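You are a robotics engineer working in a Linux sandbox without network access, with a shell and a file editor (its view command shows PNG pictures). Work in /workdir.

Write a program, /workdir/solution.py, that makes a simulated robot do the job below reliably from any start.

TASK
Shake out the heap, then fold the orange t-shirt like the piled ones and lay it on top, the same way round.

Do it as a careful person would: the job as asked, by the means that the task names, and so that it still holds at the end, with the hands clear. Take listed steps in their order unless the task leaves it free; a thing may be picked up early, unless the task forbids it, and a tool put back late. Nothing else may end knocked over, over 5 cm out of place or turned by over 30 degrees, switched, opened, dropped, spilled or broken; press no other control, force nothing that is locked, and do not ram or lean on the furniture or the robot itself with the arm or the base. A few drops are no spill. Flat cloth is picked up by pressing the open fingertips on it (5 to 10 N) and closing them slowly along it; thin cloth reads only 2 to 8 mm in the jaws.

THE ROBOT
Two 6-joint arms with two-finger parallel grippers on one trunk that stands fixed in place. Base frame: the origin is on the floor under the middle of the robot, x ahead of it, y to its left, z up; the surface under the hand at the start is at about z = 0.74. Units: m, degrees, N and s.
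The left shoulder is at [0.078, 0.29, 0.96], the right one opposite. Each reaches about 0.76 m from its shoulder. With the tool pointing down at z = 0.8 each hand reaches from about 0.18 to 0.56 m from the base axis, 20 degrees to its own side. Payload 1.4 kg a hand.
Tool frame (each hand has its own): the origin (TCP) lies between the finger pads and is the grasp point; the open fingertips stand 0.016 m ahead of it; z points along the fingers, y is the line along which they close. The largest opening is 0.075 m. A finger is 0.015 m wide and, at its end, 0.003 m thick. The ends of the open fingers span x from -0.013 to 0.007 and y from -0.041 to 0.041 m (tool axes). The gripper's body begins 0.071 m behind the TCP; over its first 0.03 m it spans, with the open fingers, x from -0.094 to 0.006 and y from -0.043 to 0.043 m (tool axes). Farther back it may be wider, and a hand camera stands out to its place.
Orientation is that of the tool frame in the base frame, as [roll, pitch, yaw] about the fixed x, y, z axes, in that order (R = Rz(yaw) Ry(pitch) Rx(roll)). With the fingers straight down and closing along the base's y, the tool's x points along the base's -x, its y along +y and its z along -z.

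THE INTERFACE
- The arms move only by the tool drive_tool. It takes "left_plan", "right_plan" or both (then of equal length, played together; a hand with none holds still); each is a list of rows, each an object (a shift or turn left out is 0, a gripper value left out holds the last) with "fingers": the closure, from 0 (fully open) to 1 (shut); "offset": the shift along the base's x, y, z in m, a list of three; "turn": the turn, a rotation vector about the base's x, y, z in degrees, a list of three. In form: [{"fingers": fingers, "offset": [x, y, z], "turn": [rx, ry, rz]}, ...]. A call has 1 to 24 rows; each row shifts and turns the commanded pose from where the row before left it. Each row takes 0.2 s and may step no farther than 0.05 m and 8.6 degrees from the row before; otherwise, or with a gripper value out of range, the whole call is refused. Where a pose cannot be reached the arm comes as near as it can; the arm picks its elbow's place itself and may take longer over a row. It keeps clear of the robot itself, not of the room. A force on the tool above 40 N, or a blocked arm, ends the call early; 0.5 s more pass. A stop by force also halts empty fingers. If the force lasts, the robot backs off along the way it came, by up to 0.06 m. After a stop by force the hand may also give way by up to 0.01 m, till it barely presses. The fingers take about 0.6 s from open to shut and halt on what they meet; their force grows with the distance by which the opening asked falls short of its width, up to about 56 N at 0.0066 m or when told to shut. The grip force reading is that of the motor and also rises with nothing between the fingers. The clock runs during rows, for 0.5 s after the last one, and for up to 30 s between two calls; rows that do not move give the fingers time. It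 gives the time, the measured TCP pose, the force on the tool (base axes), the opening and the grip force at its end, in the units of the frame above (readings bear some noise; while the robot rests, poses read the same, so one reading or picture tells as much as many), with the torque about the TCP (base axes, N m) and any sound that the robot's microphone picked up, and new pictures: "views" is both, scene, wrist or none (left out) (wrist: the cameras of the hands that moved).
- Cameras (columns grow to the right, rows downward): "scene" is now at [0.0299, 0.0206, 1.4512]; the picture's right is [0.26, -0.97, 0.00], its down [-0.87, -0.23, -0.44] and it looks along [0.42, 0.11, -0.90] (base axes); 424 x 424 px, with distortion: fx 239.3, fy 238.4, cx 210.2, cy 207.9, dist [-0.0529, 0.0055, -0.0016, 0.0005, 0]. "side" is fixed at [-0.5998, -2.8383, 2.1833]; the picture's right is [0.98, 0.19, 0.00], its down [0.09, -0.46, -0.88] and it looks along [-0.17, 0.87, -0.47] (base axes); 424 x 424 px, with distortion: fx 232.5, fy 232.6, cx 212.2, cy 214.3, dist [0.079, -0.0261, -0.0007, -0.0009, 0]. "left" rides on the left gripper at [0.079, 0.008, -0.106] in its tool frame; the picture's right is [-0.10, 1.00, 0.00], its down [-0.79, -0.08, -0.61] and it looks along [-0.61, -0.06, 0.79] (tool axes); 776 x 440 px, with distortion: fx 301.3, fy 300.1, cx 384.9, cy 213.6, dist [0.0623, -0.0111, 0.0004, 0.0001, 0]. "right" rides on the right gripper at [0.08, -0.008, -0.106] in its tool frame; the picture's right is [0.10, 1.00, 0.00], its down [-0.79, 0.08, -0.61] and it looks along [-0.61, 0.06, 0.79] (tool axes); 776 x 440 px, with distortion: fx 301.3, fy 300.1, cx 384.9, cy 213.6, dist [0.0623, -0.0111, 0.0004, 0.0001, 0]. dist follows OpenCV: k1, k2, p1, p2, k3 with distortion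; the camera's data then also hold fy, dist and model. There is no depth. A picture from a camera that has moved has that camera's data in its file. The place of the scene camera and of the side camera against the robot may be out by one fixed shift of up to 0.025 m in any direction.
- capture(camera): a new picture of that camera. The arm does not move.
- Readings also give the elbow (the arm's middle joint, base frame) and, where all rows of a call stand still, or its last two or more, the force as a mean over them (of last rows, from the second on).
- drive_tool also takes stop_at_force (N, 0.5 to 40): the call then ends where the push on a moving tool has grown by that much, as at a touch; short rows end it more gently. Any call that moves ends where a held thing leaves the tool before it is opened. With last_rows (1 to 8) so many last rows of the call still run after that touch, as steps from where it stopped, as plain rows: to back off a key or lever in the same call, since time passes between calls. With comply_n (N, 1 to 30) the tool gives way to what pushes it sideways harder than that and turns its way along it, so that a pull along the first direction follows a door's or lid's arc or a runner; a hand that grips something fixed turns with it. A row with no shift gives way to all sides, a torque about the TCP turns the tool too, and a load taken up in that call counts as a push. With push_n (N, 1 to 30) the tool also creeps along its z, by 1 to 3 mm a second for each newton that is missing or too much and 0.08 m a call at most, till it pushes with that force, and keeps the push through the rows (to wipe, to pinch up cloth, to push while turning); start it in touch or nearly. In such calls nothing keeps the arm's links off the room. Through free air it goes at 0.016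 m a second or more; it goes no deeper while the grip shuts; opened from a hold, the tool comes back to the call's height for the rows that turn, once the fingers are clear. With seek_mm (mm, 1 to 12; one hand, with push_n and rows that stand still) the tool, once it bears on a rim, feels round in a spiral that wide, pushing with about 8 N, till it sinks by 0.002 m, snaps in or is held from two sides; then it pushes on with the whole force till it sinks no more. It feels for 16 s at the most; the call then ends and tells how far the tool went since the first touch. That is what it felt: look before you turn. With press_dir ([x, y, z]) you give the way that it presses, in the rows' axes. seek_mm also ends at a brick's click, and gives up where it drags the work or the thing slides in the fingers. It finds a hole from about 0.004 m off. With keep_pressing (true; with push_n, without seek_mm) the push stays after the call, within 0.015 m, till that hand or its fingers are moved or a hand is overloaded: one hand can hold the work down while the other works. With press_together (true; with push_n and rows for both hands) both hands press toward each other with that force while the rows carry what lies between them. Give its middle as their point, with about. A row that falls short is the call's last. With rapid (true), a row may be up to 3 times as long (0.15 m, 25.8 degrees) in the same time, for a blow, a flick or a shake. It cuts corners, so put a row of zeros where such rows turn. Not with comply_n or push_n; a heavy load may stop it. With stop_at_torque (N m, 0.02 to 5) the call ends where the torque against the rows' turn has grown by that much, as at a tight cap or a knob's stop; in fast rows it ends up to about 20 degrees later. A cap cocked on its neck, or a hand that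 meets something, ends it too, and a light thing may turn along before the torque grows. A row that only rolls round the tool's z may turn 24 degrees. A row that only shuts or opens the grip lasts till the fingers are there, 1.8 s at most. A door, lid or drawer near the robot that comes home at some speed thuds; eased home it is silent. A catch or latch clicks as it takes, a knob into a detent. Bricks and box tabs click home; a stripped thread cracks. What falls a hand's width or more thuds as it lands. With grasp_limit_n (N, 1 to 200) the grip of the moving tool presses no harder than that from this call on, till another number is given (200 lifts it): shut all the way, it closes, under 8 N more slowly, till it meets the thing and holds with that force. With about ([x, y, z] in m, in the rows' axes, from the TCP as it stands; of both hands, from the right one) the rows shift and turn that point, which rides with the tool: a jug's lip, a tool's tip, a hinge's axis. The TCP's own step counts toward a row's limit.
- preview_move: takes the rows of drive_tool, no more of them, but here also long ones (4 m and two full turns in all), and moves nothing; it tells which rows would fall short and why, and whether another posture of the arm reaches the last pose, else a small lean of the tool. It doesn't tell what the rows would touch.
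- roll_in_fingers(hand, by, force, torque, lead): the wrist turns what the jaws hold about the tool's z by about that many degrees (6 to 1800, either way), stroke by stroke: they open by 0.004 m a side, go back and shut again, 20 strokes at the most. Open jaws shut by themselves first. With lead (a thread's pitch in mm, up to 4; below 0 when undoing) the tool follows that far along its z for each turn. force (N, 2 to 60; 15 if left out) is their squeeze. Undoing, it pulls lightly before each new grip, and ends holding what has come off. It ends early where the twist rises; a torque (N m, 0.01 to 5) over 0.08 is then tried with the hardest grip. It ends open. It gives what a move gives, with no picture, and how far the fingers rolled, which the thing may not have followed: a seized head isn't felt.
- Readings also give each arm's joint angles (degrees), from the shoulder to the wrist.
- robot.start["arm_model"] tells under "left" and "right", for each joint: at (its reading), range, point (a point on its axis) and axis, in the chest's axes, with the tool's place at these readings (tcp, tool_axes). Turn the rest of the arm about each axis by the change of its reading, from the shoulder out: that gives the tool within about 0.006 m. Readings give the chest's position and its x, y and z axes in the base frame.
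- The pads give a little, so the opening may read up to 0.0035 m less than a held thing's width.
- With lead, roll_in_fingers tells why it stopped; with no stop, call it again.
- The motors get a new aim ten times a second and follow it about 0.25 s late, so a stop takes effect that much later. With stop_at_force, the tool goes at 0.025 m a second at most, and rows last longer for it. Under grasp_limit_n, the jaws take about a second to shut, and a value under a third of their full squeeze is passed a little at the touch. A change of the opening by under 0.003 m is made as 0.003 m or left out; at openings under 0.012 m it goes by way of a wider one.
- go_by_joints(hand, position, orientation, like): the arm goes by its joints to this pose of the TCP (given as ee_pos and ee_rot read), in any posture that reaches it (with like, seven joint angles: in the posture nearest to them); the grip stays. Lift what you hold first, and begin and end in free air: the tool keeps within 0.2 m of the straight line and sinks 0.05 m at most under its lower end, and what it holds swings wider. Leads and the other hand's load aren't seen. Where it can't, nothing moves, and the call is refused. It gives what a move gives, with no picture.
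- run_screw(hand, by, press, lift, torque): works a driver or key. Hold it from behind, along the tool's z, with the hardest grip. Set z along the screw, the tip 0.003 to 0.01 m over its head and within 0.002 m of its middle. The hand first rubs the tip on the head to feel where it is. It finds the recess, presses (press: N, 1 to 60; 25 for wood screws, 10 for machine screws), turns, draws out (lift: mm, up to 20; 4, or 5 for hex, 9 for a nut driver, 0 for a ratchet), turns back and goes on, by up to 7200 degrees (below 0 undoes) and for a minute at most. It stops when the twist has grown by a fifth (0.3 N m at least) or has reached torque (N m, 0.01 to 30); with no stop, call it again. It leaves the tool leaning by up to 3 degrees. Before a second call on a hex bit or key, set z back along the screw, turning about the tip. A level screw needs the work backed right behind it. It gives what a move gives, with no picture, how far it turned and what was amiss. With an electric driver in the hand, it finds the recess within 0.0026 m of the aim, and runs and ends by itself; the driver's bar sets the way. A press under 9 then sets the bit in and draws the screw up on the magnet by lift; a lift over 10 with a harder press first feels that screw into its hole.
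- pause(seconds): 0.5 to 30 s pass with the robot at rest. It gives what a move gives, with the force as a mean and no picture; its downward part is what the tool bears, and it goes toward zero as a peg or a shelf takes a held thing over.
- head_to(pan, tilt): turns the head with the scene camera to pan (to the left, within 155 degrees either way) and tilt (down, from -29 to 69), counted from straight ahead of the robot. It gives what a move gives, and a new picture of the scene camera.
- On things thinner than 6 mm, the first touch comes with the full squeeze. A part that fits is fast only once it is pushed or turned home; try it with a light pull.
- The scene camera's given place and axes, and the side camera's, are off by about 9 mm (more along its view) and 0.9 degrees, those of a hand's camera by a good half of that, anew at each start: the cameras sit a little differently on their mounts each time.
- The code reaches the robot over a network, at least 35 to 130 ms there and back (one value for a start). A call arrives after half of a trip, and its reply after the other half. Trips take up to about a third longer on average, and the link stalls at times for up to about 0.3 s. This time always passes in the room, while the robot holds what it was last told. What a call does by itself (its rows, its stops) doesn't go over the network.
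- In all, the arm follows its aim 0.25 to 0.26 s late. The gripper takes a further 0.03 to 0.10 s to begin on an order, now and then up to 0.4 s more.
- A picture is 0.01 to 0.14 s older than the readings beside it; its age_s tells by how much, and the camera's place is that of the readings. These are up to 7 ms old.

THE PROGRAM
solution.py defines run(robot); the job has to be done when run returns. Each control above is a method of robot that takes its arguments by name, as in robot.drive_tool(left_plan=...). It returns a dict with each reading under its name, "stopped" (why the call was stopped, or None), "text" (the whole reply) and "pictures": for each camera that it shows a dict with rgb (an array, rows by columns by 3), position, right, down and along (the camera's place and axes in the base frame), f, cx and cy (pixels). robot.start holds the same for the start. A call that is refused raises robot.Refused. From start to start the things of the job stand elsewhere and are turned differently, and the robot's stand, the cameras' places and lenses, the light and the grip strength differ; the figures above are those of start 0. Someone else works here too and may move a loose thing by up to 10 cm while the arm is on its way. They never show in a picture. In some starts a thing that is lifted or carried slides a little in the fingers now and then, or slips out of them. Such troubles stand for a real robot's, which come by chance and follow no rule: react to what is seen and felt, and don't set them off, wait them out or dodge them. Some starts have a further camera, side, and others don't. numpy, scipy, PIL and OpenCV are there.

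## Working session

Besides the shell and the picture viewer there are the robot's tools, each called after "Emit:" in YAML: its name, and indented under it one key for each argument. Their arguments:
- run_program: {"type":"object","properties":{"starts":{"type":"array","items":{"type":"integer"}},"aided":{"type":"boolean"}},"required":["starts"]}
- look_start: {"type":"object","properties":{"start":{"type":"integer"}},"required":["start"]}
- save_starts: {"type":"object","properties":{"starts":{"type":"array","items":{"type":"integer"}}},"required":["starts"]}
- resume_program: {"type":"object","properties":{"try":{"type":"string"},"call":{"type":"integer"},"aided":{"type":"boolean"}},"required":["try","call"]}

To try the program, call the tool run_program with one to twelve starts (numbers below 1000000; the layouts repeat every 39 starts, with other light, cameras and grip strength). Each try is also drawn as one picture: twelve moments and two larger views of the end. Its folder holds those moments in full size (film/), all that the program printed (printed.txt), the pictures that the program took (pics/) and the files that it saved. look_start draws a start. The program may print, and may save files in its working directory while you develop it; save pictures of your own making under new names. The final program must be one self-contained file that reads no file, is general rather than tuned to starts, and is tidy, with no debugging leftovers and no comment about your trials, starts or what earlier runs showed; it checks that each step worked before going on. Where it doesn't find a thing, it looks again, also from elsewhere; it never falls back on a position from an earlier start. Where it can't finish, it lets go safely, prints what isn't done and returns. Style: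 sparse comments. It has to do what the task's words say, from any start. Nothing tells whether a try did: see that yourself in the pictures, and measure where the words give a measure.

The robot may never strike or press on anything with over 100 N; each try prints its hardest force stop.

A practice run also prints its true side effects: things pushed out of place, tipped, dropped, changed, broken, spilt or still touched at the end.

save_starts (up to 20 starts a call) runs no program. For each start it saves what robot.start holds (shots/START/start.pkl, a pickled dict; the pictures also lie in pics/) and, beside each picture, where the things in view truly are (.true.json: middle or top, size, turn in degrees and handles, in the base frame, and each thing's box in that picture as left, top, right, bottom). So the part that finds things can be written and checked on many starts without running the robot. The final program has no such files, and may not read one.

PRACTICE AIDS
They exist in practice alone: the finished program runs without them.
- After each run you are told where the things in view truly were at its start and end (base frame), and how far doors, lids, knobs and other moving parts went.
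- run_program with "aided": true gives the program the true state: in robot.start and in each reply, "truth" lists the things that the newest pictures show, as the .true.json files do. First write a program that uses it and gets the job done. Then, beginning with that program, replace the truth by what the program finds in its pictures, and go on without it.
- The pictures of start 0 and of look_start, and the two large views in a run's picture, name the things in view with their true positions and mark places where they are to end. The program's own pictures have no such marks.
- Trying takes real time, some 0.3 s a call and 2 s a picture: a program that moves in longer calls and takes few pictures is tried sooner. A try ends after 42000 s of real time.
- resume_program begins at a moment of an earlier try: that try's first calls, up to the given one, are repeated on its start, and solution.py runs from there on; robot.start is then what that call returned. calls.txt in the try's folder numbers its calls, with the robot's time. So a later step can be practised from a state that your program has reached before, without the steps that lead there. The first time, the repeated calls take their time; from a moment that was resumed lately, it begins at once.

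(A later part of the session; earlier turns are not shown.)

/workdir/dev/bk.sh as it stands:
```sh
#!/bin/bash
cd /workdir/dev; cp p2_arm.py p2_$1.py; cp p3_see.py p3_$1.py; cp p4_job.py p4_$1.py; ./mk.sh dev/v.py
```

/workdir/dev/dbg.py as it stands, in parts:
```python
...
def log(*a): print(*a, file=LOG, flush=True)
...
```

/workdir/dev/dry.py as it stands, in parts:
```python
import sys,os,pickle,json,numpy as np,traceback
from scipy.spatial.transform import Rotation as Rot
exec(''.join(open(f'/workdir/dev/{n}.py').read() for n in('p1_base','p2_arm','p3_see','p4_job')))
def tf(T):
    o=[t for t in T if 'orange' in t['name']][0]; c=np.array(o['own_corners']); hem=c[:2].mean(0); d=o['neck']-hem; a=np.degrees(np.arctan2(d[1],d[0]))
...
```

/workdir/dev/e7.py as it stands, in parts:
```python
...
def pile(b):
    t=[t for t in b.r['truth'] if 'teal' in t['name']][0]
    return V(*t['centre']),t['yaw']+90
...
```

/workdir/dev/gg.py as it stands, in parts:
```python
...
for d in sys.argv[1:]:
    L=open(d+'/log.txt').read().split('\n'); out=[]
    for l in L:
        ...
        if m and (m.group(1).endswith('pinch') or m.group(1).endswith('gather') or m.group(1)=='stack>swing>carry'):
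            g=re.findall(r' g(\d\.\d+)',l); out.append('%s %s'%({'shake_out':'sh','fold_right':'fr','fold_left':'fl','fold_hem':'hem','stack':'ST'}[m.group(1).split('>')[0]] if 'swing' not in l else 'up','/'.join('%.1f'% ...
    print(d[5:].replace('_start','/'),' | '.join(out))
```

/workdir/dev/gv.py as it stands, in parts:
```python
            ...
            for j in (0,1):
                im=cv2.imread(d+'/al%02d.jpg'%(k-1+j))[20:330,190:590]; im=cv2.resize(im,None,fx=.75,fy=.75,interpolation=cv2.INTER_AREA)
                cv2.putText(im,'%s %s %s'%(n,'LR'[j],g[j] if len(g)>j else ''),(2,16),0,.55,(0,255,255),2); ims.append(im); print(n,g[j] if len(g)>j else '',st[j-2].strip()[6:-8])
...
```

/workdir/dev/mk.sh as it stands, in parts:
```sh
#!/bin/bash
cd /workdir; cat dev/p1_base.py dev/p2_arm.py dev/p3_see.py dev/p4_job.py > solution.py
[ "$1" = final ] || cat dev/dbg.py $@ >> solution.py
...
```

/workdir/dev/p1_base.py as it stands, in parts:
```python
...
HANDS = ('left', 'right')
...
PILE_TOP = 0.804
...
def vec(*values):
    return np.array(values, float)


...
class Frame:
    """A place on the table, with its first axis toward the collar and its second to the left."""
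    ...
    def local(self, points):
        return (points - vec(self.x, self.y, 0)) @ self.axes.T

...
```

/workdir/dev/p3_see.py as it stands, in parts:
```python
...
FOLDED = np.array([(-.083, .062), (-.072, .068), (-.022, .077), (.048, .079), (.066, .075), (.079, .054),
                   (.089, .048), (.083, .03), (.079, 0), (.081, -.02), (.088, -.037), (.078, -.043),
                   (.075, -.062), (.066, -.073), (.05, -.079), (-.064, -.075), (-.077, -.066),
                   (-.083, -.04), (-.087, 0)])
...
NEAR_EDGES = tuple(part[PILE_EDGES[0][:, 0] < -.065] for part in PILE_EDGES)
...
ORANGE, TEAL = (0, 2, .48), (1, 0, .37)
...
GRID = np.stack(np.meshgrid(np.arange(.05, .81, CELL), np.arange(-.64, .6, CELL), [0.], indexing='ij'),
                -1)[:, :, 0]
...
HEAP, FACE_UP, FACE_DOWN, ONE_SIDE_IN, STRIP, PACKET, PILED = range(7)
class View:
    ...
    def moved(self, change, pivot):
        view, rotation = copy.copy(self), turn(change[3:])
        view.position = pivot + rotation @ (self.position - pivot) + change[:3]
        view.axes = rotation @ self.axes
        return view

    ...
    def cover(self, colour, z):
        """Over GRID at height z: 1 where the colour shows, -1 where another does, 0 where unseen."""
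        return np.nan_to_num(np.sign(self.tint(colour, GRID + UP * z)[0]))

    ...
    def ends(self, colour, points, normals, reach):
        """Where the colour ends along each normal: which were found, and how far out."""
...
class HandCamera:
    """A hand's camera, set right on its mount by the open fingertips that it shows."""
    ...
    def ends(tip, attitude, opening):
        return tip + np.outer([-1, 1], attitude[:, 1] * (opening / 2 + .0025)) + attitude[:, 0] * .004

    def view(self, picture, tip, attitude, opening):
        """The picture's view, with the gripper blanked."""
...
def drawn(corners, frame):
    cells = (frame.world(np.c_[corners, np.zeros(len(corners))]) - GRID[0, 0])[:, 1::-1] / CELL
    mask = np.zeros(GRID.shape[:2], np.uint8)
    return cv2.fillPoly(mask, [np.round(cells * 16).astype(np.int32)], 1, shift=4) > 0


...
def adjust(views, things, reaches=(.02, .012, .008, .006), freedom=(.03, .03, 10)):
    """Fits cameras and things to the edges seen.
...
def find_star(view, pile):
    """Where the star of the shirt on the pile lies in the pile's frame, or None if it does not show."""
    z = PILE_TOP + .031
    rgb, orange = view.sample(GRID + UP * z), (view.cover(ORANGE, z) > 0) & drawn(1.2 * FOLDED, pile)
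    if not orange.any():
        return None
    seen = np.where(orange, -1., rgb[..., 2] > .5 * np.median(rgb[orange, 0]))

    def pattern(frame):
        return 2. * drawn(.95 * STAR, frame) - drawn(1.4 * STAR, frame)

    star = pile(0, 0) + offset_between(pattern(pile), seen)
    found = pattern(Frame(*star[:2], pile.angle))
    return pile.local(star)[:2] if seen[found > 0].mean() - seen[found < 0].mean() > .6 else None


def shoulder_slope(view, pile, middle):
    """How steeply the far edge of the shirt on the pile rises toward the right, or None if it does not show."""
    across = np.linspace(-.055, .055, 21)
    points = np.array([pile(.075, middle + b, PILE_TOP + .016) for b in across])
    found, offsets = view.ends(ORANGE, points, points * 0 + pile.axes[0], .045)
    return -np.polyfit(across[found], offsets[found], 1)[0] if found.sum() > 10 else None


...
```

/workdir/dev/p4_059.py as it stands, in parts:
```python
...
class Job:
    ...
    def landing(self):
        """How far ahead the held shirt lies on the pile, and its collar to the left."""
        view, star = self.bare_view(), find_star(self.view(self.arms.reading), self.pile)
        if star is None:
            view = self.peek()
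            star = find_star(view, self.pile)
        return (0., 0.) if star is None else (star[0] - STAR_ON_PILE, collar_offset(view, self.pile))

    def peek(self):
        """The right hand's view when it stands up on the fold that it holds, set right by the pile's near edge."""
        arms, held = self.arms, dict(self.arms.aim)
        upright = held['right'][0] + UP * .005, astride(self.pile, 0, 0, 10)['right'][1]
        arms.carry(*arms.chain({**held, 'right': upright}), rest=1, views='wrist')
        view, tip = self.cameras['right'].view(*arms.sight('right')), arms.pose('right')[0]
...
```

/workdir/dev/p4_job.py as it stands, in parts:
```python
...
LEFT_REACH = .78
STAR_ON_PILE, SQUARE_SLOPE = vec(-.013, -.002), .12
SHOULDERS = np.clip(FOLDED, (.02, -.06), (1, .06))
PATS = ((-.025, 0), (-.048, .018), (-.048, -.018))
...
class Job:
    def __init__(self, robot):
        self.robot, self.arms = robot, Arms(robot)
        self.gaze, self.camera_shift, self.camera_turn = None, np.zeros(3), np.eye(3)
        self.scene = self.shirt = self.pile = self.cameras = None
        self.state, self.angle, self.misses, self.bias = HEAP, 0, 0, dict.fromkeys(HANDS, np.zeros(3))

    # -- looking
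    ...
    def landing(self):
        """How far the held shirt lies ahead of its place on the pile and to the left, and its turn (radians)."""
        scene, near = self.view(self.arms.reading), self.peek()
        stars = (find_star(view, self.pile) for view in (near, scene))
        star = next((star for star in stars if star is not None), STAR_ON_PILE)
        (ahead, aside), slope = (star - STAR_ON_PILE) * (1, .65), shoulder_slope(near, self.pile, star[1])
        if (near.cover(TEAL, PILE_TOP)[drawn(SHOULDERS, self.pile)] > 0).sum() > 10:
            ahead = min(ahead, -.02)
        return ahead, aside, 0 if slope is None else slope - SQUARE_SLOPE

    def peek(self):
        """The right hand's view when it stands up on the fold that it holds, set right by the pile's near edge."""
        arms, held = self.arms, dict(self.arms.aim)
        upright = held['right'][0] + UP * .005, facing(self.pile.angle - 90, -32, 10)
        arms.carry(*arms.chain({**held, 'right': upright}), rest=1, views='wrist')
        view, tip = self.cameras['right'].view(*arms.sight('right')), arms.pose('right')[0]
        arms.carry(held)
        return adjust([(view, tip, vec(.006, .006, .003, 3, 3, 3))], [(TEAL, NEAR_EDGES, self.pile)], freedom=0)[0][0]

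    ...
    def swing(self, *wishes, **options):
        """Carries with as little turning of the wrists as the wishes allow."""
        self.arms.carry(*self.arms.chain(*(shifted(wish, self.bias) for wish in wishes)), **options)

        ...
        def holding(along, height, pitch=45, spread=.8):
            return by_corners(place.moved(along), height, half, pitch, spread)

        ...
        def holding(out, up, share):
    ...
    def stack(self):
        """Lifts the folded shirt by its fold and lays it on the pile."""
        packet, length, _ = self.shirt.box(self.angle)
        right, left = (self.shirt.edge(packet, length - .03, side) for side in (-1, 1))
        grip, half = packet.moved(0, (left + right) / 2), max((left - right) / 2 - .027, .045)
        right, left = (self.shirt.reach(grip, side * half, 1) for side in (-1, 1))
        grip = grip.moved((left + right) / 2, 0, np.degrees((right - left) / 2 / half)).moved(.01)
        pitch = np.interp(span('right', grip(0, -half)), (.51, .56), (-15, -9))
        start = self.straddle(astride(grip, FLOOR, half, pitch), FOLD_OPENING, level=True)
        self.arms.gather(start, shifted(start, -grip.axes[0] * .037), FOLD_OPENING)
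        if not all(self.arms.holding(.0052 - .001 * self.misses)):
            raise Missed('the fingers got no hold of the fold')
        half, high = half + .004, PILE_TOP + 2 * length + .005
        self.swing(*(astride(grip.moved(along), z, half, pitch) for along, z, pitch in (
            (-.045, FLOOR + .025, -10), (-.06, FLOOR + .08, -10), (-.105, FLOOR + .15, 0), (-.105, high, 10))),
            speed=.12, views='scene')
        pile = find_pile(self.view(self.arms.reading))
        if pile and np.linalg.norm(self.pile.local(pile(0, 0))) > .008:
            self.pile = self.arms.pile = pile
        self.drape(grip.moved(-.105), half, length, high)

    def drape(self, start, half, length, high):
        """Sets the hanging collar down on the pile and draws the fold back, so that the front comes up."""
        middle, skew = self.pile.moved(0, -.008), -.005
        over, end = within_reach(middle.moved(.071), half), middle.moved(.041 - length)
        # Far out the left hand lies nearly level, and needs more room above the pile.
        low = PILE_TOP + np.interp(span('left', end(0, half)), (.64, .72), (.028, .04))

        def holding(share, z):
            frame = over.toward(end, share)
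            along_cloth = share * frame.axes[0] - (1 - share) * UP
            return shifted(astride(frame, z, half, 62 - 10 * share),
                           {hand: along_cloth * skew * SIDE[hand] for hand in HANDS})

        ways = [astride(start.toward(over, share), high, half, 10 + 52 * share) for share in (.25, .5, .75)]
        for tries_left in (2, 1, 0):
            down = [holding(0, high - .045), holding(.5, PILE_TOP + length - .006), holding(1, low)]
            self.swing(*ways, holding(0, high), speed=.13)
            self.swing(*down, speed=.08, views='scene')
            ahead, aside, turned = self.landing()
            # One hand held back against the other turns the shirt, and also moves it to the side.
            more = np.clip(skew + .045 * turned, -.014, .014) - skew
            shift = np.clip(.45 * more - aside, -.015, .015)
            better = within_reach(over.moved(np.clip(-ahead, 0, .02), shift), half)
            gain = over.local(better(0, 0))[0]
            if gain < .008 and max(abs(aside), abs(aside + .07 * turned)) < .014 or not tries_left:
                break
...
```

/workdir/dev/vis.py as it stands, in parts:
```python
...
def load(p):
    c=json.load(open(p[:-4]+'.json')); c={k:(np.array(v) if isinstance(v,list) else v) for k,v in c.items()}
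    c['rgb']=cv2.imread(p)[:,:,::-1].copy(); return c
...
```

```bash
cd /workdir; sed -n 80,126p runs/062_start303/calls.txt | cut -c1-110; python3 - <<'EOF'
import cv2,numpy as np
d='runs/062_start303/pics/'
f=['102_left','102_right','141_left','141_right']
ims=[cv2.imread(d+x+'.png') for x in f]
cv2.imwrite('m.png',np.vstack([np.hstack(ims[:2]),np.hstack(ims[2:])]))
EOF
```

```text
80 207.2 s drive_tool
81 211.0 s drive_tool
82 212.2 s drive_tool
83 215.6 s drive_tool
84 216.8 s drive_tool
85 220.2 s drive_tool
86 221.3 s drive_tool
87 224.2 s drive_tool
88 225.4 s drive_tool
89 227.0 s drive_tool
90 229.1 s drive_tool
91 232.8 s drive_tool
92 232.9 s capture
93 237.0 s drive_tool
94 238.1 s drive_tool
95 241.9 s drive_tool
96 243.1 s drive_tool
97 246.5 s drive_tool
98 247.5 s drive_tool
99 250.4 s drive_tool
100 251.6 s drive_tool
101 257.8 s drive_tool
102 260.1 s drive_tool
103 263.7 s drive_tool
104 263.8 s capture
105 267.7 s drive_tool
106 268.7 s drive_tool
107 272.5 s drive_tool
108 273.8 s drive_tool
109 277.2 s drive_tool
110 278.2 s drive_tool
111 280.6 s drive_tool
112 281.8 s drive_tool
113 283.4 s drive_tool
114 285.6 s drive_tool
115 289.2 s drive_tool
116 289.3 s capture
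117 293.4 s drive_tool
118 294.4 s drive_tool
119 298.2 s drive_tool
120 299.5 s drive_tool
121 302.9 s drive_tool
122 303.8 s drive_tool
123 306.2 s drive_tool
124 309.7 s drive_tool
125 313.8 s drive_tool
126 318.5 s drive_tool
```

View /workdir/m.png

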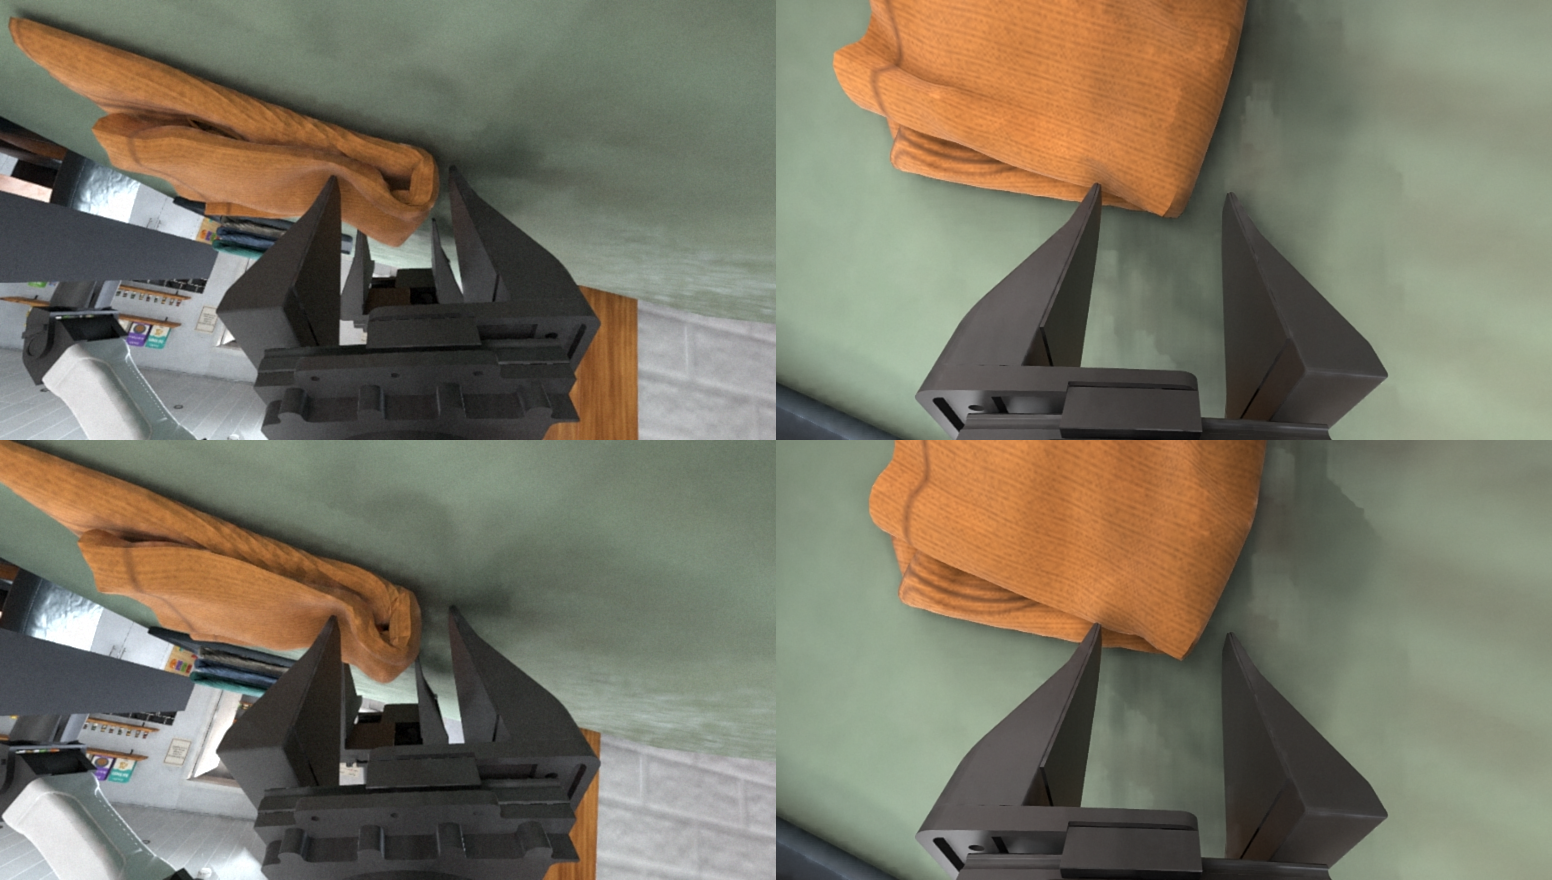

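```bash
cd /workdir; cat > dev/rg.py <<'EOF'
# rg.py hand dirs : the hand's view before each fold grip, sorted by gap
import sys,re,cv2,numpy as np
hand=sys.argv[1]; out=[]
for d in sys.argv[2:]:
    n=0; last=None
    for l in open(d+'/log.txt'):
        if ' stand ' in l:
            n+=1
            if ' stand '+hand in l: last=n
        if re.match(r'\d\d\d stack>gather',l):
            g=float(re.findall(r' g(\d\.\d+)',l)[hand=='right'])*1e3
            im=cv2.imread(d+'/al%02d.jpg'%last)[90:290,250:480].copy(); cv2.putText(im,'%s %.1f'%(d[6:].replace('_start','/'),g),(3,195),0,.55,(255,255,255),2); out.append((g,im))
out.sort(key=lambda t:t[0]); ims=[i for _,i in out]
while len(ims)%7: ims.append(ims[0]*0)
cv2.imwrite('/workdir/m.png',np.vstack([np.hstack(ims[i:i+7]) for i in range(0,len(ims),7)]))
EOF
python3 dev/rg.py right runs/06[12]_start*
```

```text
(no output)
```

View /workdir/m.png

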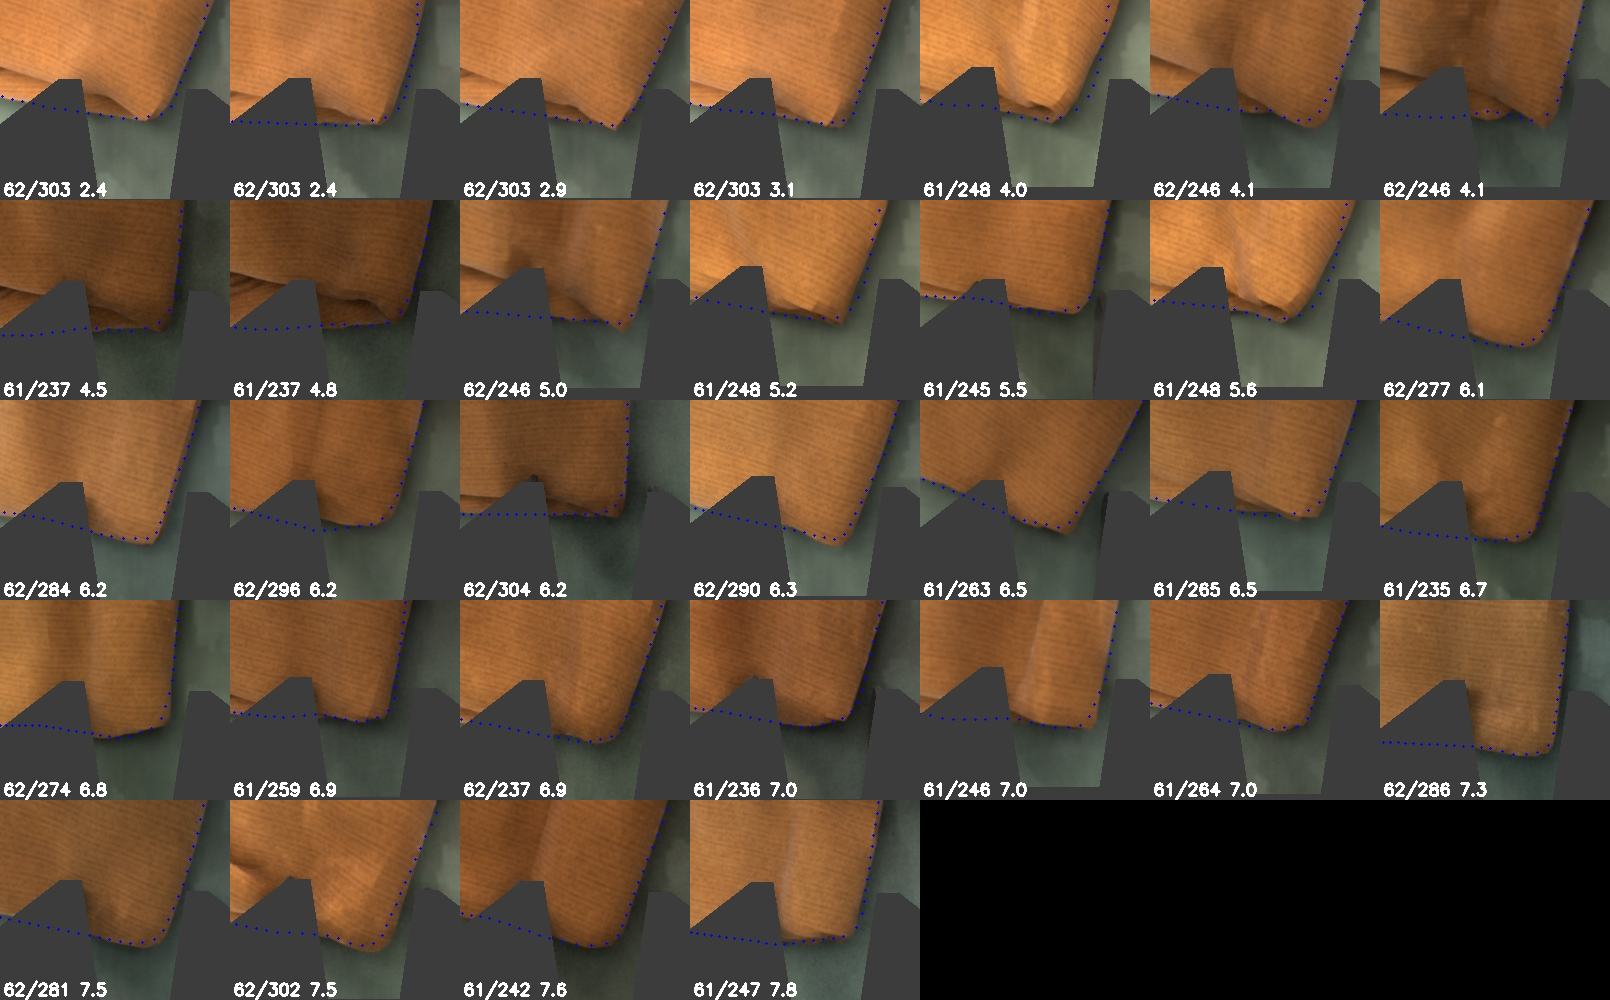

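```bash
cd /workdir; sed -i 's/\[90:290,250:480\]/[60:260,250:480] if hand=="left" else cv2.imread(d+"\/al%02d.jpg"%last)[90:290,250:480]; im=im/' dev/rg.py; python3 dev/rg.py left runs/06[12]_start*; grep "stand" runs/062_start304/log.txt | cut -c1-120
```

```text
       stand left off [-6.  1.  4.] rot(tool) [ 4.6 -4.6 -0.3] slope -5.5 agree 1.00 at [0.272 0.279] cpu 0.1
       stand right off [ -8. -10.  -2.] rot(tool) [-1.9 -1.3  3.2] slope 0.3 agree 1.00 at [0.309 0.025] cpu 0.1
       stand left off [-3.  5.  2.] rot(tool) [ 0.8 -0.9  0. ] slope 1.4 agree 1.00 at [0.285 0.281] cpu 0.1
       stand right off [-7. -8. -1.] rot(tool) [-1.6 -0.7  3.9] slope -1.8 agree 1.00 at [0.316 0.032] cpu 0.1
       stand left off [0. 8. 3.] rot(tool) [ 0.8 -1.   0.3] slope -1.2 agree 1.00 at [0.281 0.28 ] cpu 0.1
       stand right off [-5. -5. -1.] rot(tool) [-1.1  0.2  4.2] slope -1.4 agree 1.00 at [0.316 0.034] cpu 0.1
       stand left off [-22.  -5.   4.] rot(tool) [-6.  -8.5 -5.2] slope 3.5 agree 0.90 at [0.583 0.064] cpu 0.1
       stand right off [ 1. -8.  0.] rot(tool) [-3.9 -4.   2.7] slope 5.9 agree 0.88 at [ 0.379 -0.039] cpu 0.1
       stand left off [-1. -2.  1.] rot(tool) [-3.7 -5.8 -3.1] slope 0.2 agree 0.95 at [0.628 0.064] cpu 0.1
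       stand right off [ 4. -9. -3.] rot(tool) [-4.9 -9.1  1.9] slope 2.6 agree 1.00 at [ 0.383 -0.035] cpu 0.1
       stand left off [5. 3. 2.] rot(tool) [-0.2 -2.  -2.7] slope -0.5 agree 0.85 at [0.613 0.076] cpu 0.1
       stand right off [ 8. -9. -3.] rot(tool) [ -4.2 -10.    1.7] slope 0.7 agree 1.00 at [ 0.38  -0.032] cpu 0.1
       stand left off [8. 4. 4.] rot(tool) [-2.8 -1.9 -1. ] slope 0.9 agree 0.84 at [0.585 0.205] cpu 0.1
       stand right off [  0.   0. -15.] rot(tool) [0. 0. 0.] slope -1.1 agree 0.52 at [0.343 0.255] cpu 0.1
       stand left off [12.  2.  4.] rot(tool) [-2.8 -2.2 -0.3] slope -0.4 agree 0.80 at [0.583 0.199] cpu 0.1
       stand right off [ 0.  0. -9.] rot(tool) [0. 0. 0.] slope -2.0 agree 0.71 at [0.336 0.241] cpu 0.1
       stand left off [-21.   2.   2.] rot(tool) [ 1.  -4.7 -1.2] slope -49.6 agree 0.96 at [0.541 0.187] cpu 0.1
       stand right off [ -4.  -8. -10.] rot(tool) [ 1.8 -4.9  3.2] slope 49.6 agree 1.00 at [0.58  0.084] cpu 0.1
       stand left off [-13.   2.   2.] rot(tool) [ 0.6 -0.6 -0.4] slope -49.6 agree 1.00 at [0.572 0.186] cpu 0.1
       stand right off [ -3.  -9. -11.] rot(tool) [ 1.6 -4.   3.1] slope 49.3 agree 1.00 at [0.582 0.093] cpu 0.1
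       stand left off [-15.   4.   2.] rot(tool) [ 1.  -2.  -1.1] slope -49.8 agree 1.00 at [0.561 0.186] cpu 0.1
       stand right off [ -3.  -8. -11.] rot(tool) [ 1.6 -3.9  3.1] slope 48.9 agree 1.00 at [0.583 0.093] cpu 0.1
       stand left off [ 0.  0. -1.] rot(tool) [0. 0. 0.] slope -12.3 agree 1.00 at [0.403 0.145] cpu 0.1
       stand right off [ 0.  0. -7.] rot(tool) [0. 0. 0.] slope -11.8 agree 0.91 at [0.425 0.06 ] cpu 0.1
```

View /workdir/m.png

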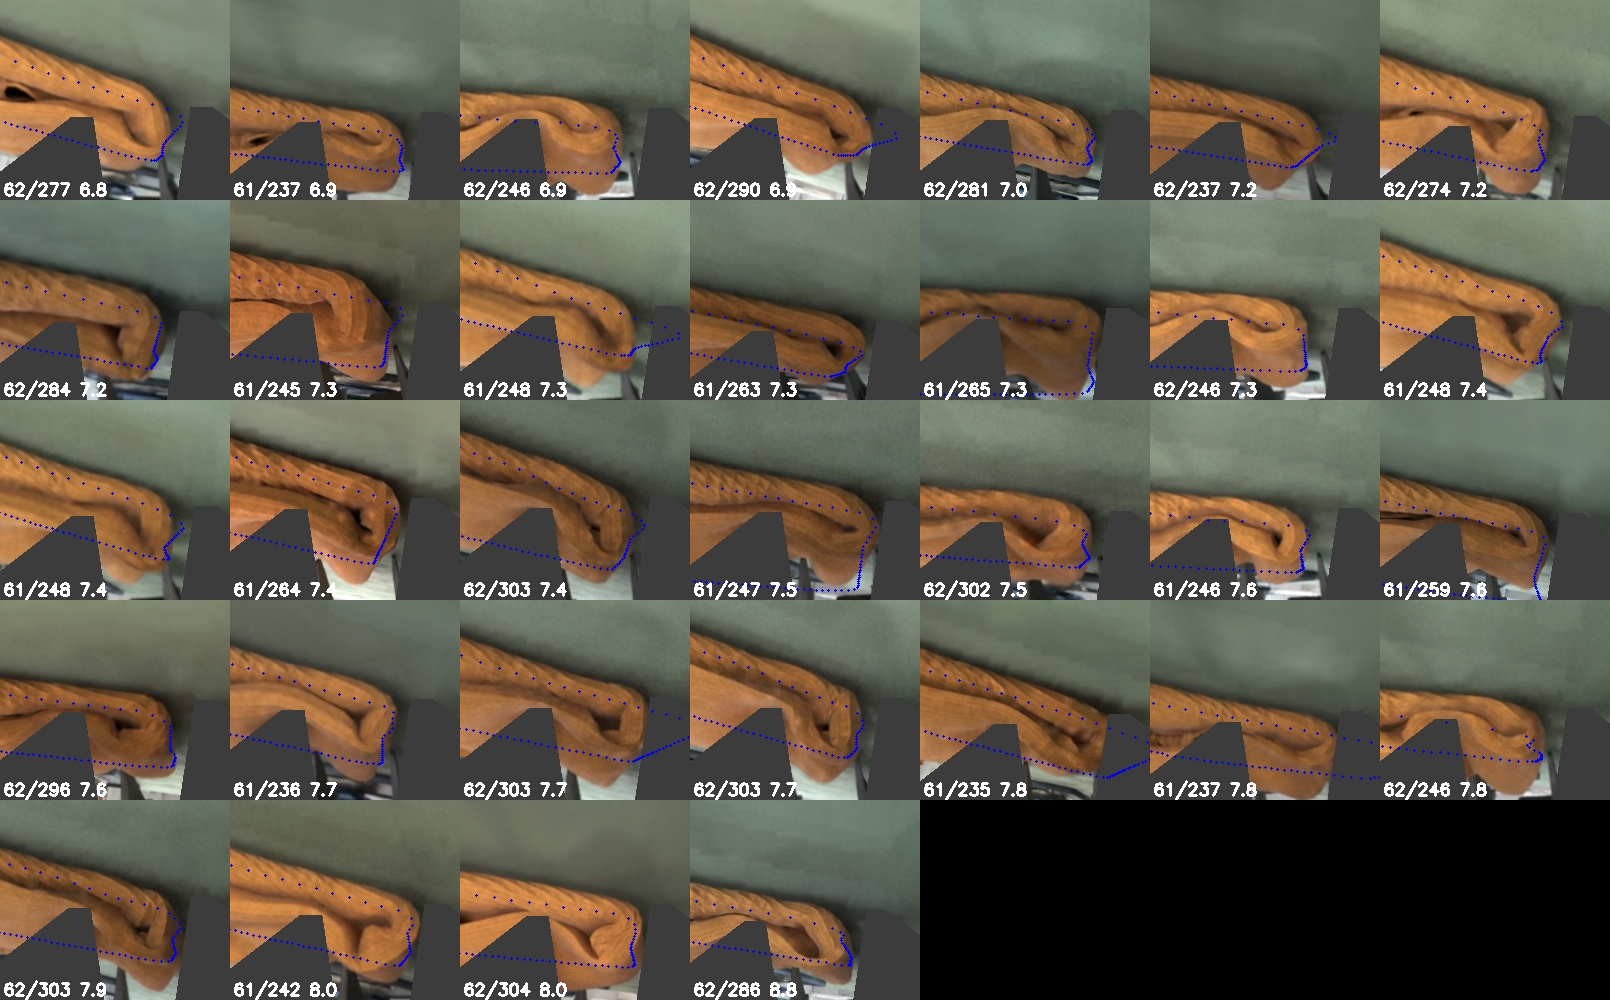

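```bash
cd /workdir; cat > dev/pk7.py <<'EOF'
import sys, pickle, glob
exec(''.join(open('/workdir/dev/'+f).read() for f in ('p1_base.py','p2_arm.py','p3_see.py','p4_job.py')))
def tr(T):
    o=[t for t in T if 'orange' in t['name']][0]; p=[t for t in T if 'teal' in t['name']]
    return o,(Frame(*p[0]['centre'][:2],p[0]['yaw']+90) if p else None)
D=[]
for f in sys.argv[1:]:
    d=pickle.load(open(f,'rb')); pile=Frame(*d['pile']); P=tr(d['during'])[1] or pile
    o=tr(d['during'])[0]; n=P.local(np.array(o['neck'])); c=P.local(np.array(o['centre']))
    cam=HandCamera.__new__(HandCamera); cam.shift=d['shift']; v0=cam.view(*d['sight']); tip=d['sight'][1]
    v=adjust([(v0,tip,vec(.006,.006,.003,3,3,3))],[(TEAL,NEAR_EDGES,pile)],freedom=0)[0][0]
    s=find_star(v,pile); s=STAR_ON_PILE if s is None else s
    B=np.linspace(-.08,.08,33); pts=np.array([pile(.075,b,PILE_TOP+.016) for b in B]); f2,o2=v.ends(ORANGE,pts,0*pts+pile.axes[0],.045)
    A=np.linspace(0,.06,13); pts=np.array([pile(a,-.07,PILE_TOP+.016) for a in A]); f3,o3=v.ends(ORANGE,pts,0*pts-pile.axes[1],.045)
    loc=pile.local(GRID); T=(v.cover(TEAL,PILE_TOP)>0)&drawn(FOLDED,pile)
    D.append(dict(name=f[5:-4],n=n,c=c,s=s,far=np.where(f2,o2,np.nan),side=np.where(f3,o3,np.nan),slope=shoulder_slope(v,pile,s[1]),teal=loc[T][:,:2]))
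pickle.dump(D,open('/tmp/D.pkl','wb'))
EOF
python3 dev/pk7.py runs/059_start*/peek*.pkl runs/06*_start*/peek*.pkl; cat > /tmp/a.py <<'EOF'
import pickle,numpy as np
from scipy.stats import theilslopes
D=pickle.load(open('/tmp/D.pkl','rb')); B=np.linspace(-.08,.08,33)
R=[]
for d in D:
    rot=np.arctan2(*(d['n']-d['c'])[1::-1]); ok=np.isfinite(d['far'])&(abs(B-d['s'][1])<.056)
    ts=-theilslopes(d['far'][ok],B[ok])[0]; sd=d['side'][6:]; side=np.nanmedian(sd) if np.isfinite(sd).sum()>2 else np.nan
    t=d['teal']; t1=((t[:,0]>.02)&(abs(t[:,1])<.06)).sum(); t2=((t[:,0]>.02)&(abs(t[:,1])<.04)).sum()
    R.append([rot,d['slope'] if d['slope'] is not None else np.nan,ts,side,d['s'][1],d['n'][1]])
    if abs(rot)>.2 or t1: print('%-20s rot %5.2f slope %5.2f ts %5.2f side %4.0f stary %3.0f teal %d %d c %3.0f'%(d['name'],*R[-1][:3],side*1e3,d['s'][1]*1e3,t1,t2,d['c'][0]*1e3))
R=np.array(R); print(len(R),np.isfinite(R[:,3]).sum(),np.nanmedian(R[:,3]))
R[np.isnan(R[:,3]),3]=np.nanmedian(R[:,3]); R=R[np.isfinite(R).all(1)]
for yi in (0,5):
  for cols in ([1],[2],[3],[1,3],[2,3],[1,3,4]):
    X=np.c_[R[:,cols],np.ones(len(R))]; w=np.linalg.lstsq(X,R[:,yi],rcond=None)[0]; e=X@w-R[:,yi]; print(cols,w.round(3),e.std().round(4),abs(e).max().round(3),R[:,yi].std().round(3))
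EOF
python3 /tmp/a.py
```

```text
059_start158/peek1   rot -0.38 slope -0.26 ts -0.33 side   13 stary  -1 teal 0 0 c  -4
059_start158/peek2   rot -0.31 slope -0.21 ts -0.21 side   15 stary  -6 teal 0 0 c  -0
059_start158/peek3   rot -0.21 slope -0.15 ts -0.14 side   14 stary  -1 teal 0 0 c  -1
059_start159/peek1   rot  0.09 slope  0.20 ts  0.22 side   -2 stary   1 teal 17 12 c -32
059_start180/peek3   rot -0.21 slope -0.06 ts -0.08 side    7 stary  23 teal 0 0 c   5
059_start186/peek2   rot -0.25 slope -0.11 ts -0.11 side  nan stary   9 teal 0 0 c  -2
059_start187/peek1   rot  0.29 slope  0.31 ts  0.33 side  -16 stary   7 teal 21 0 c -19
060_start198/peek1   rot  0.15 slope  0.21 ts  0.22 side   -7 stary   1 teal 4 0 c -23
060_start203/peek1   rot -0.22 slope -0.18 ts -0.18 side    2 stary -13 teal 0 0 c -12
060_start212/peek1   rot -0.20 slope -0.10 ts -0.11 side    8 stary   9 teal 0 0 c  -6
061_start235/peek1   rot -0.21 slope -0.10 ts -0.09 side    9 stary  -8 teal 0 0 c  -8
061_start236/peek1   rot -0.38 slope -0.24 ts -0.25 side    3 stary  11 teal 0 0 c  -6
061_start236/peek2   rot -0.26 slope -0.03 ts -0.03 side   11 stary  -9 teal 0 0 c  -1
061_start237/peek1   rot  0.25 slope  0.20 ts  0.18 side  -10 stary  -5 teal 139 79 c -33
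061_start245/peek1   rot -0.24 slope -0.11 ts -0.15 side    4 stary   4 teal 0 0 c -15
061_start245/peek2   rot -0.24 slope -0.04 ts -0.06 side    7 stary   7 teal 0 0 c  -2
061_start263/peek1   rot -0.37 slope -0.20 ts -0.19 side   -2 stary   5 teal 0 0 c  -8
061_start263/peek2   rot -0.24 slope -0.08 ts -0.08 side    0 stary  -9 teal 0 0 c  -3
061_start263/peek3   rot -0.22 slope -0.03 ts  0.01 side   -9 stary  -1 teal 0 0 c   2
061_start265/peek1   rot -0.16 slope -0.09 ts -0.08 side   -9 stary   1 teal 148 125 c -33
062_start281/peek1   rot -0.22 slope -0.17 ts -0.16 side   14 stary -19 teal 0 0 c  -2
062_start286/peek1   rot  0.06 slope  0.38 ts  0.36 side    5 stary  -2 teal 34 27 c -13
062_start302/peek1   rot -0.29 slope -0.18 ts -0.18 side   18 stary -10 teal 0 0 c  -4
062_start304/peek1   rot  0.58 slope  0.20 ts  0.27 side  -27 stary  -2 teal 130 0 c -18
062_start304/peek2   rot  0.54 slope  0.06 ts  0.23 side  -11 stary  -2 teal 2 0 c   8
062_start304/peek3   rot  0.44 slope  0.25 ts  0.29 side   -5 stary  -2 teal 0 0 c  29
90 80 0.004467400646053398
[1] [ 0.949 -0.065] 0.121 0.551 0.174
[2] [ 0.962 -0.059] 0.1126 0.378 0.174
[3] [-1.1123e+01 -8.0000e-03] 0.1461 0.422 0.174
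[1, 3] [ 0.784 -5.966 -0.042] 0.1118 0.47 0.174
[2, 3] [ 0.818 -5.073 -0.04 ] 0.1057 0.334 0.174
[1, 3, 4] [ 0.784 -5.987 -0.092 -0.042] 0.1118 0.469 0.174
[1] [ 0.099 -0.005] 0.0118 0.051 0.018
[2] [ 0.1   -0.004] 0.011 0.034 0.018
[3] [-1.322  0.002] 0.0135 0.035 0.018
[1, 3] [ 0.077 -0.818 -0.002] 0.0099 0.04 0.018
[2, 3] [ 0.079 -0.741 -0.001] 0.0094 0.028 0.018
[1, 3, 4] [ 0.076 -0.726  0.407 -0.003] 0.0094 0.043 0.018
```

```bash
cd /workdir; python3 dev/pk6.py runs/062_start*/peek*.pkl | head -24; python3 - <<'EOF'
import sys, pickle, glob
src=''.join(open('/workdir/dev/'+f).read() for f in ('p1_base.py','p2_arm.py','p3_see.py','p4_job.py'))
src=src.replace("return pile.local(star)[:2] if seen[found > 0].mean() - seen[found < 0].mean() > .6 else None","return (pile.local(star)[:2]*1e3).round(), round(seen[found > 0].mean() - seen[found < 0].mean(),2)")
exec(src)
for f in sorted(glob.glob('/workdir/runs/062_start304/peek*.pkl')+glob.glob('/workdir/runs/062_start286/peek*.pkl')):
    d=pickle.load(open(f,'rb')); pile=Frame(*d['pile'])
    cam=HandCamera.__new__(HandCamera); cam.shift=d['shift']; v0=cam.view(*d['sight']); tip=d['sight'][1]
    v=adjust([(v0,tip,vec(.006,.006,.003,3,3,3))],[(TEAL,NEAR_EDGES,pile)],freedom=0)[0][0]
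    print(f,find_star(v,pile))
EOF
```

```text
/workdir/runs/062_start286/peek1.pkl (array([-13., -16.]), np.float64(0.38))
/workdir/runs/062_start286/peek2.pkl (array([-11.,  -3.]), np.float64(0.76))
/workdir/runs/062_start304/peek1.pkl (array([-27.,   8.]), np.float64(0.24))
/workdir/runs/062_start304/peek2.pkl (array([-14.,  23.]), np.float64(0.54))
/workdir/runs/062_start304/peek3.pkl (array([ 6., 17.]), np.float64(0.52))Traceback (most recent call last):
  File "/workdir/dev/pk6.py", line 15, in <module>
    B=np.linspace(-.055,.055,21); pts=np.array([pile(.075,s[1]+b,PILE_TOP+.016) for b in B]); f2,o2=v.ends(ORANGE,pts,0*pts+pile.axes[0],.045); far=np.mean(o2[f2]) if f2.any() else np.nan
                                                          ~^^^
IndexError: invalid index to scalar variable.
```

```bash
cd /workdir; python3 - <<'EOF'
p='dev/p4_job.py'; s=open(p).read()
a=s.index("        scene, near = self.view(self.arms.reading), self.peek()"); b=s.index("    def peek(self):")
s=s[:a]+'''        view = self.peek()
        star = find_star(view, self.pile)
        ahead, aside = (0, 0) if star is None else star - STAR_ON_PILE
        if star is None or (view.cover(TEAL, PILE_TOP)[drawn(YOKE, self.pile)] > 0).sum() > 10:
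            ahead = min(ahead, -.02)
        slope = shoulder_slope(view, self.pile, aside)
        return ahead, .65 * aside, 0 if slope is None else slope - SQUARE_SLOPE

'''+s[b:]
s=s.replace("vec(-.013, -.002), .12\nSHOULDERS = np.clip(FOLDED, (.02, -.06), (1, .06))","vec(-.014, -.002), .09\nYOKE = np.clip(FOLDED, (.02, -.04), (1, .04))")
s=s.replace("self.swing(*down, speed=.08, views='scene')","self.swing(*down, speed=.08)")
s=s.replace("        grip, half = packet.moved(0, (left + right) / 2), max(","        grip, half = packet.moved(0, (left + right) / 2 + self.off_middle), max(")
s=s.replace('''        if not all(self.arms.holding(.0052 - .001 * self.misses)):
''','''        left, right = self.arms.holding(.0052 - .001 * self.misses)
        if not (left and right):
            self.off_middle += .004 * (left - right)
''')
s=s.replace("        self.state, self.angle, self.misses, self.bias = HEAP, 0, 0, dict.fromkeys(HANDS, np.zeros(3))\n","        self.state, self.angle, self.misses = HEAP, 0, 0\n        self.bias, self.off_middle = dict.fromkeys(HANDS, np.zeros(3)), .004\n")
s=s.replace("middle, skew = self.pile.moved(0, -.008), -.005","middle, skew = self.pile.moved(0, self.off_middle - .008), -.005")
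open(p,'w').write(s)
p='dev/p3_see.py'; s=open(p).read()
s=s.replace("seen[found < 0].mean() > .6 else None","seen[found < 0].mean() > .5 else None")
s=s.replace("-np.polyfit(across[found], offsets[found], 1)[0]","-theilslopes(offsets[found], across[found])[0]")
open(p,'w').write(s)
p='dev/p1_base.py'; s=open(p).read()
s=s.replace("from scipy.spatial.transform import Rotation\n","from scipy.spatial.transform import Rotation\nfrom scipy.stats import theilslopes\n")
open(p,'w').write(s)
EOF
grep -n "finger_gap" dev/p2_arm.py; python3 -c "
import pickle; d=pickle.load(open('/workdir/shots/0/start.pkl','rb')); print(type(d['left_finger_gap']))"; dev/bk.sh 063; python3 dev/dry.py 3 11; grep -B3 -A3 '!!' runs/062_start274/log.txt | cut -c1-420; grep -B14 -A2 MISSED runs/062_start302/log.txt | grep -v " T c" | cut -c1-200
```

```text
149:        return self.reading['pictures'][hand], *self.pose(hand), self.reading[hand + '_finger_gap']
153:        return [least < self.reading[hand + '_finger_gap'] < .02 for hand in HANDS]
<class 'float'>
1425 solution.py
3 t 201 {}
11 t 200 {}
062 fold_hem>carry               t=164/1347 | l [0.317 0.065 0.806] e[  6 -17  16] F[-2 -4  2] g0.0040 | r [0.333 0.016 0.79 ] e[-3 18 13] F[1 5 1] g0.0040
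      T c [0.365, 0.046, 0.761] top 0.818 open 0.26 neck [0.277, 0.035, 0.742] own [[0.327, 0.015, 0.793], [0.32, 0.046, 0.792], [0.354, 0.067, 0.749], [0.353, 0.047, 0.77]] pile (0.431 -0.394 27.0) corners [[0.273, 0.105, 0.742], [0.295, -0.041, 0.746], [0.448, -0.005, 0.755], [0.423, 0.115, 0.748]]
063 fold_hem>unclasp             t=166/1377 | l [0.321 0.056 0.814] e[ 10 -27  25] F[ 0  0 -1] g0.0317 | r [0.339 0.005 0.783] e[4 7 6] F[0 1 1] g0.0320
   !! ["left hand out of reach, approached as far as the arm can: row 1 (row 1: the arm can't take that pose from this posture; short by 0.0 m and 7.0 degrees)"] [([136.6, 40.2, 31.8], [24.7, 14.1, 0.0, 145.1, -8.7, 39.6, -92.8]), ([-137.8, 36.6, -37.8], [36.9, 26.0, 0.0, 140.7, -28.4, 52.9, -76.1])]
064 fold_hem>unclasp             t=168/1395 | l [0.273 0.076 0.793] e[-13  25 -25] F[ 0  0 -3] g0.0317 | r [ 0.3   -0.009  0.775] e[ -4  -9 -12] F[-1  0 -2] g0.0320
065 fold_hem>unclasp             t=170/1402 | l [0.26  0.117 0.916] e[-13  25 -27] F[ 0 -1 -4] g0.0317 | r [ 0.313 -0.048  0.849] e[ -6  -7 -13] F[-2  0 -3] g0.0320
066 look>park>travel             t=175/1405 | l [0.242 0.543 0.939] e[ -8  23 -21] F[ 0  0 -1] g0.0317 | r [ 0.196 -0.583  0.975] e[-4 -3 -5] F[-3  4 -2] g0.0320
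       changed 0.000
       stand left off [ -0. -11.   3.] rot(tool) [-0.3  0.5 -1. ] slope -1.5 agree 1.00 at [0.311 0.348] cpu 0.1
       stand right off [-2. -4. -3.] rot(tool) [ 0.3 -0.9 -3.7] slope -2.5 agree 1.00 at [0.276 0.112] cpu 0.1
018 shake_out>take>set_down>set_down t=47/276 | l [0.301 0.367 0.753] e[-5 -4 -4] F[-1 -1 -2] g0.0402 | r [0.278 0.117 0.762] e[ 0  0 -1] F[-2 -5  0] g0.0396
019 shake_out>take>set_down>set_down>press t=50/317 | l [0.31  0.37  0.739] e[ 9 -1  7] F[2 1 7] g0.0402 | r [0.279 0.12  0.746] e[ 7 13 21] F[2 4 7] g0.0396
       stand left off [ 7. -7.  3.] rot(tool) [-0.1 -0.1  0.4] slope -1.9 agree 1.00 at [0.317 0.363] cpu 0.1
       stand right off [-1.  4. -4.] rot(tool) [-0.2 -1.3 -2. ] slope -0.8 agree 1.00 at [0.277 0.124] cpu 0.1
020 shake_out>take>set_down>set_down t=51/337 | l [0.299 0.365 0.753] e[ 0 -1 -3] F[0 0 0] g0.0402 | r [0.273 0.104 0.754] e[-5 -2 -9] F[ 3  8 -2] g0.0396
021 shake_out>take>set_down>set_down>press t=54/376 | l [0.302 0.366 0.74 ] e[ 8 -1  7] F[ 1 -1  6] g0.0402 | r [0.276 0.109 0.746] e[ 5 14 19] F[-2 -3  7] g0.0396
       stand left off [15.  1.  3.] rot(tool) [ 0.3 -0.9  1.4] slope -1.8 agree 1.00 at [0.317 0.367] cpu 0.1
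       stand right off [ 1. 15. -4.] rot(tool) [-0.9 -1.7 -0.2] slope -0.6 agree 1.00 at [0.277 0.124] cpu 0.1
022 shake_out>take>pinch         t=57/424 | l [0.304 0.363 0.74 ] e[10 -4  7] F[0 0 7] g0.0000 | r [0.282 0.112 0.746] e[11 17 20] F[-1  0  6] g0.0029
   MISSED the fingers got no hold of the shirt
023 ease                         t=58/451 | l [0.303 0.361 0.745] e[-1 -2 -3] F[-1  2 -1] g0.0000 | r [0.283 0.115 0.759] e[1 2 5] F[-4 -6  0] g0.0029
024 let_go                       t=59/468 | l [0.303 0.361 0.745] e[-1 -2 -3] F[ 0  0 -1] g0.0300 | r [0.283 0.115 0.759] e[0 3 5] F[-1 -1  1] g0.0299
```

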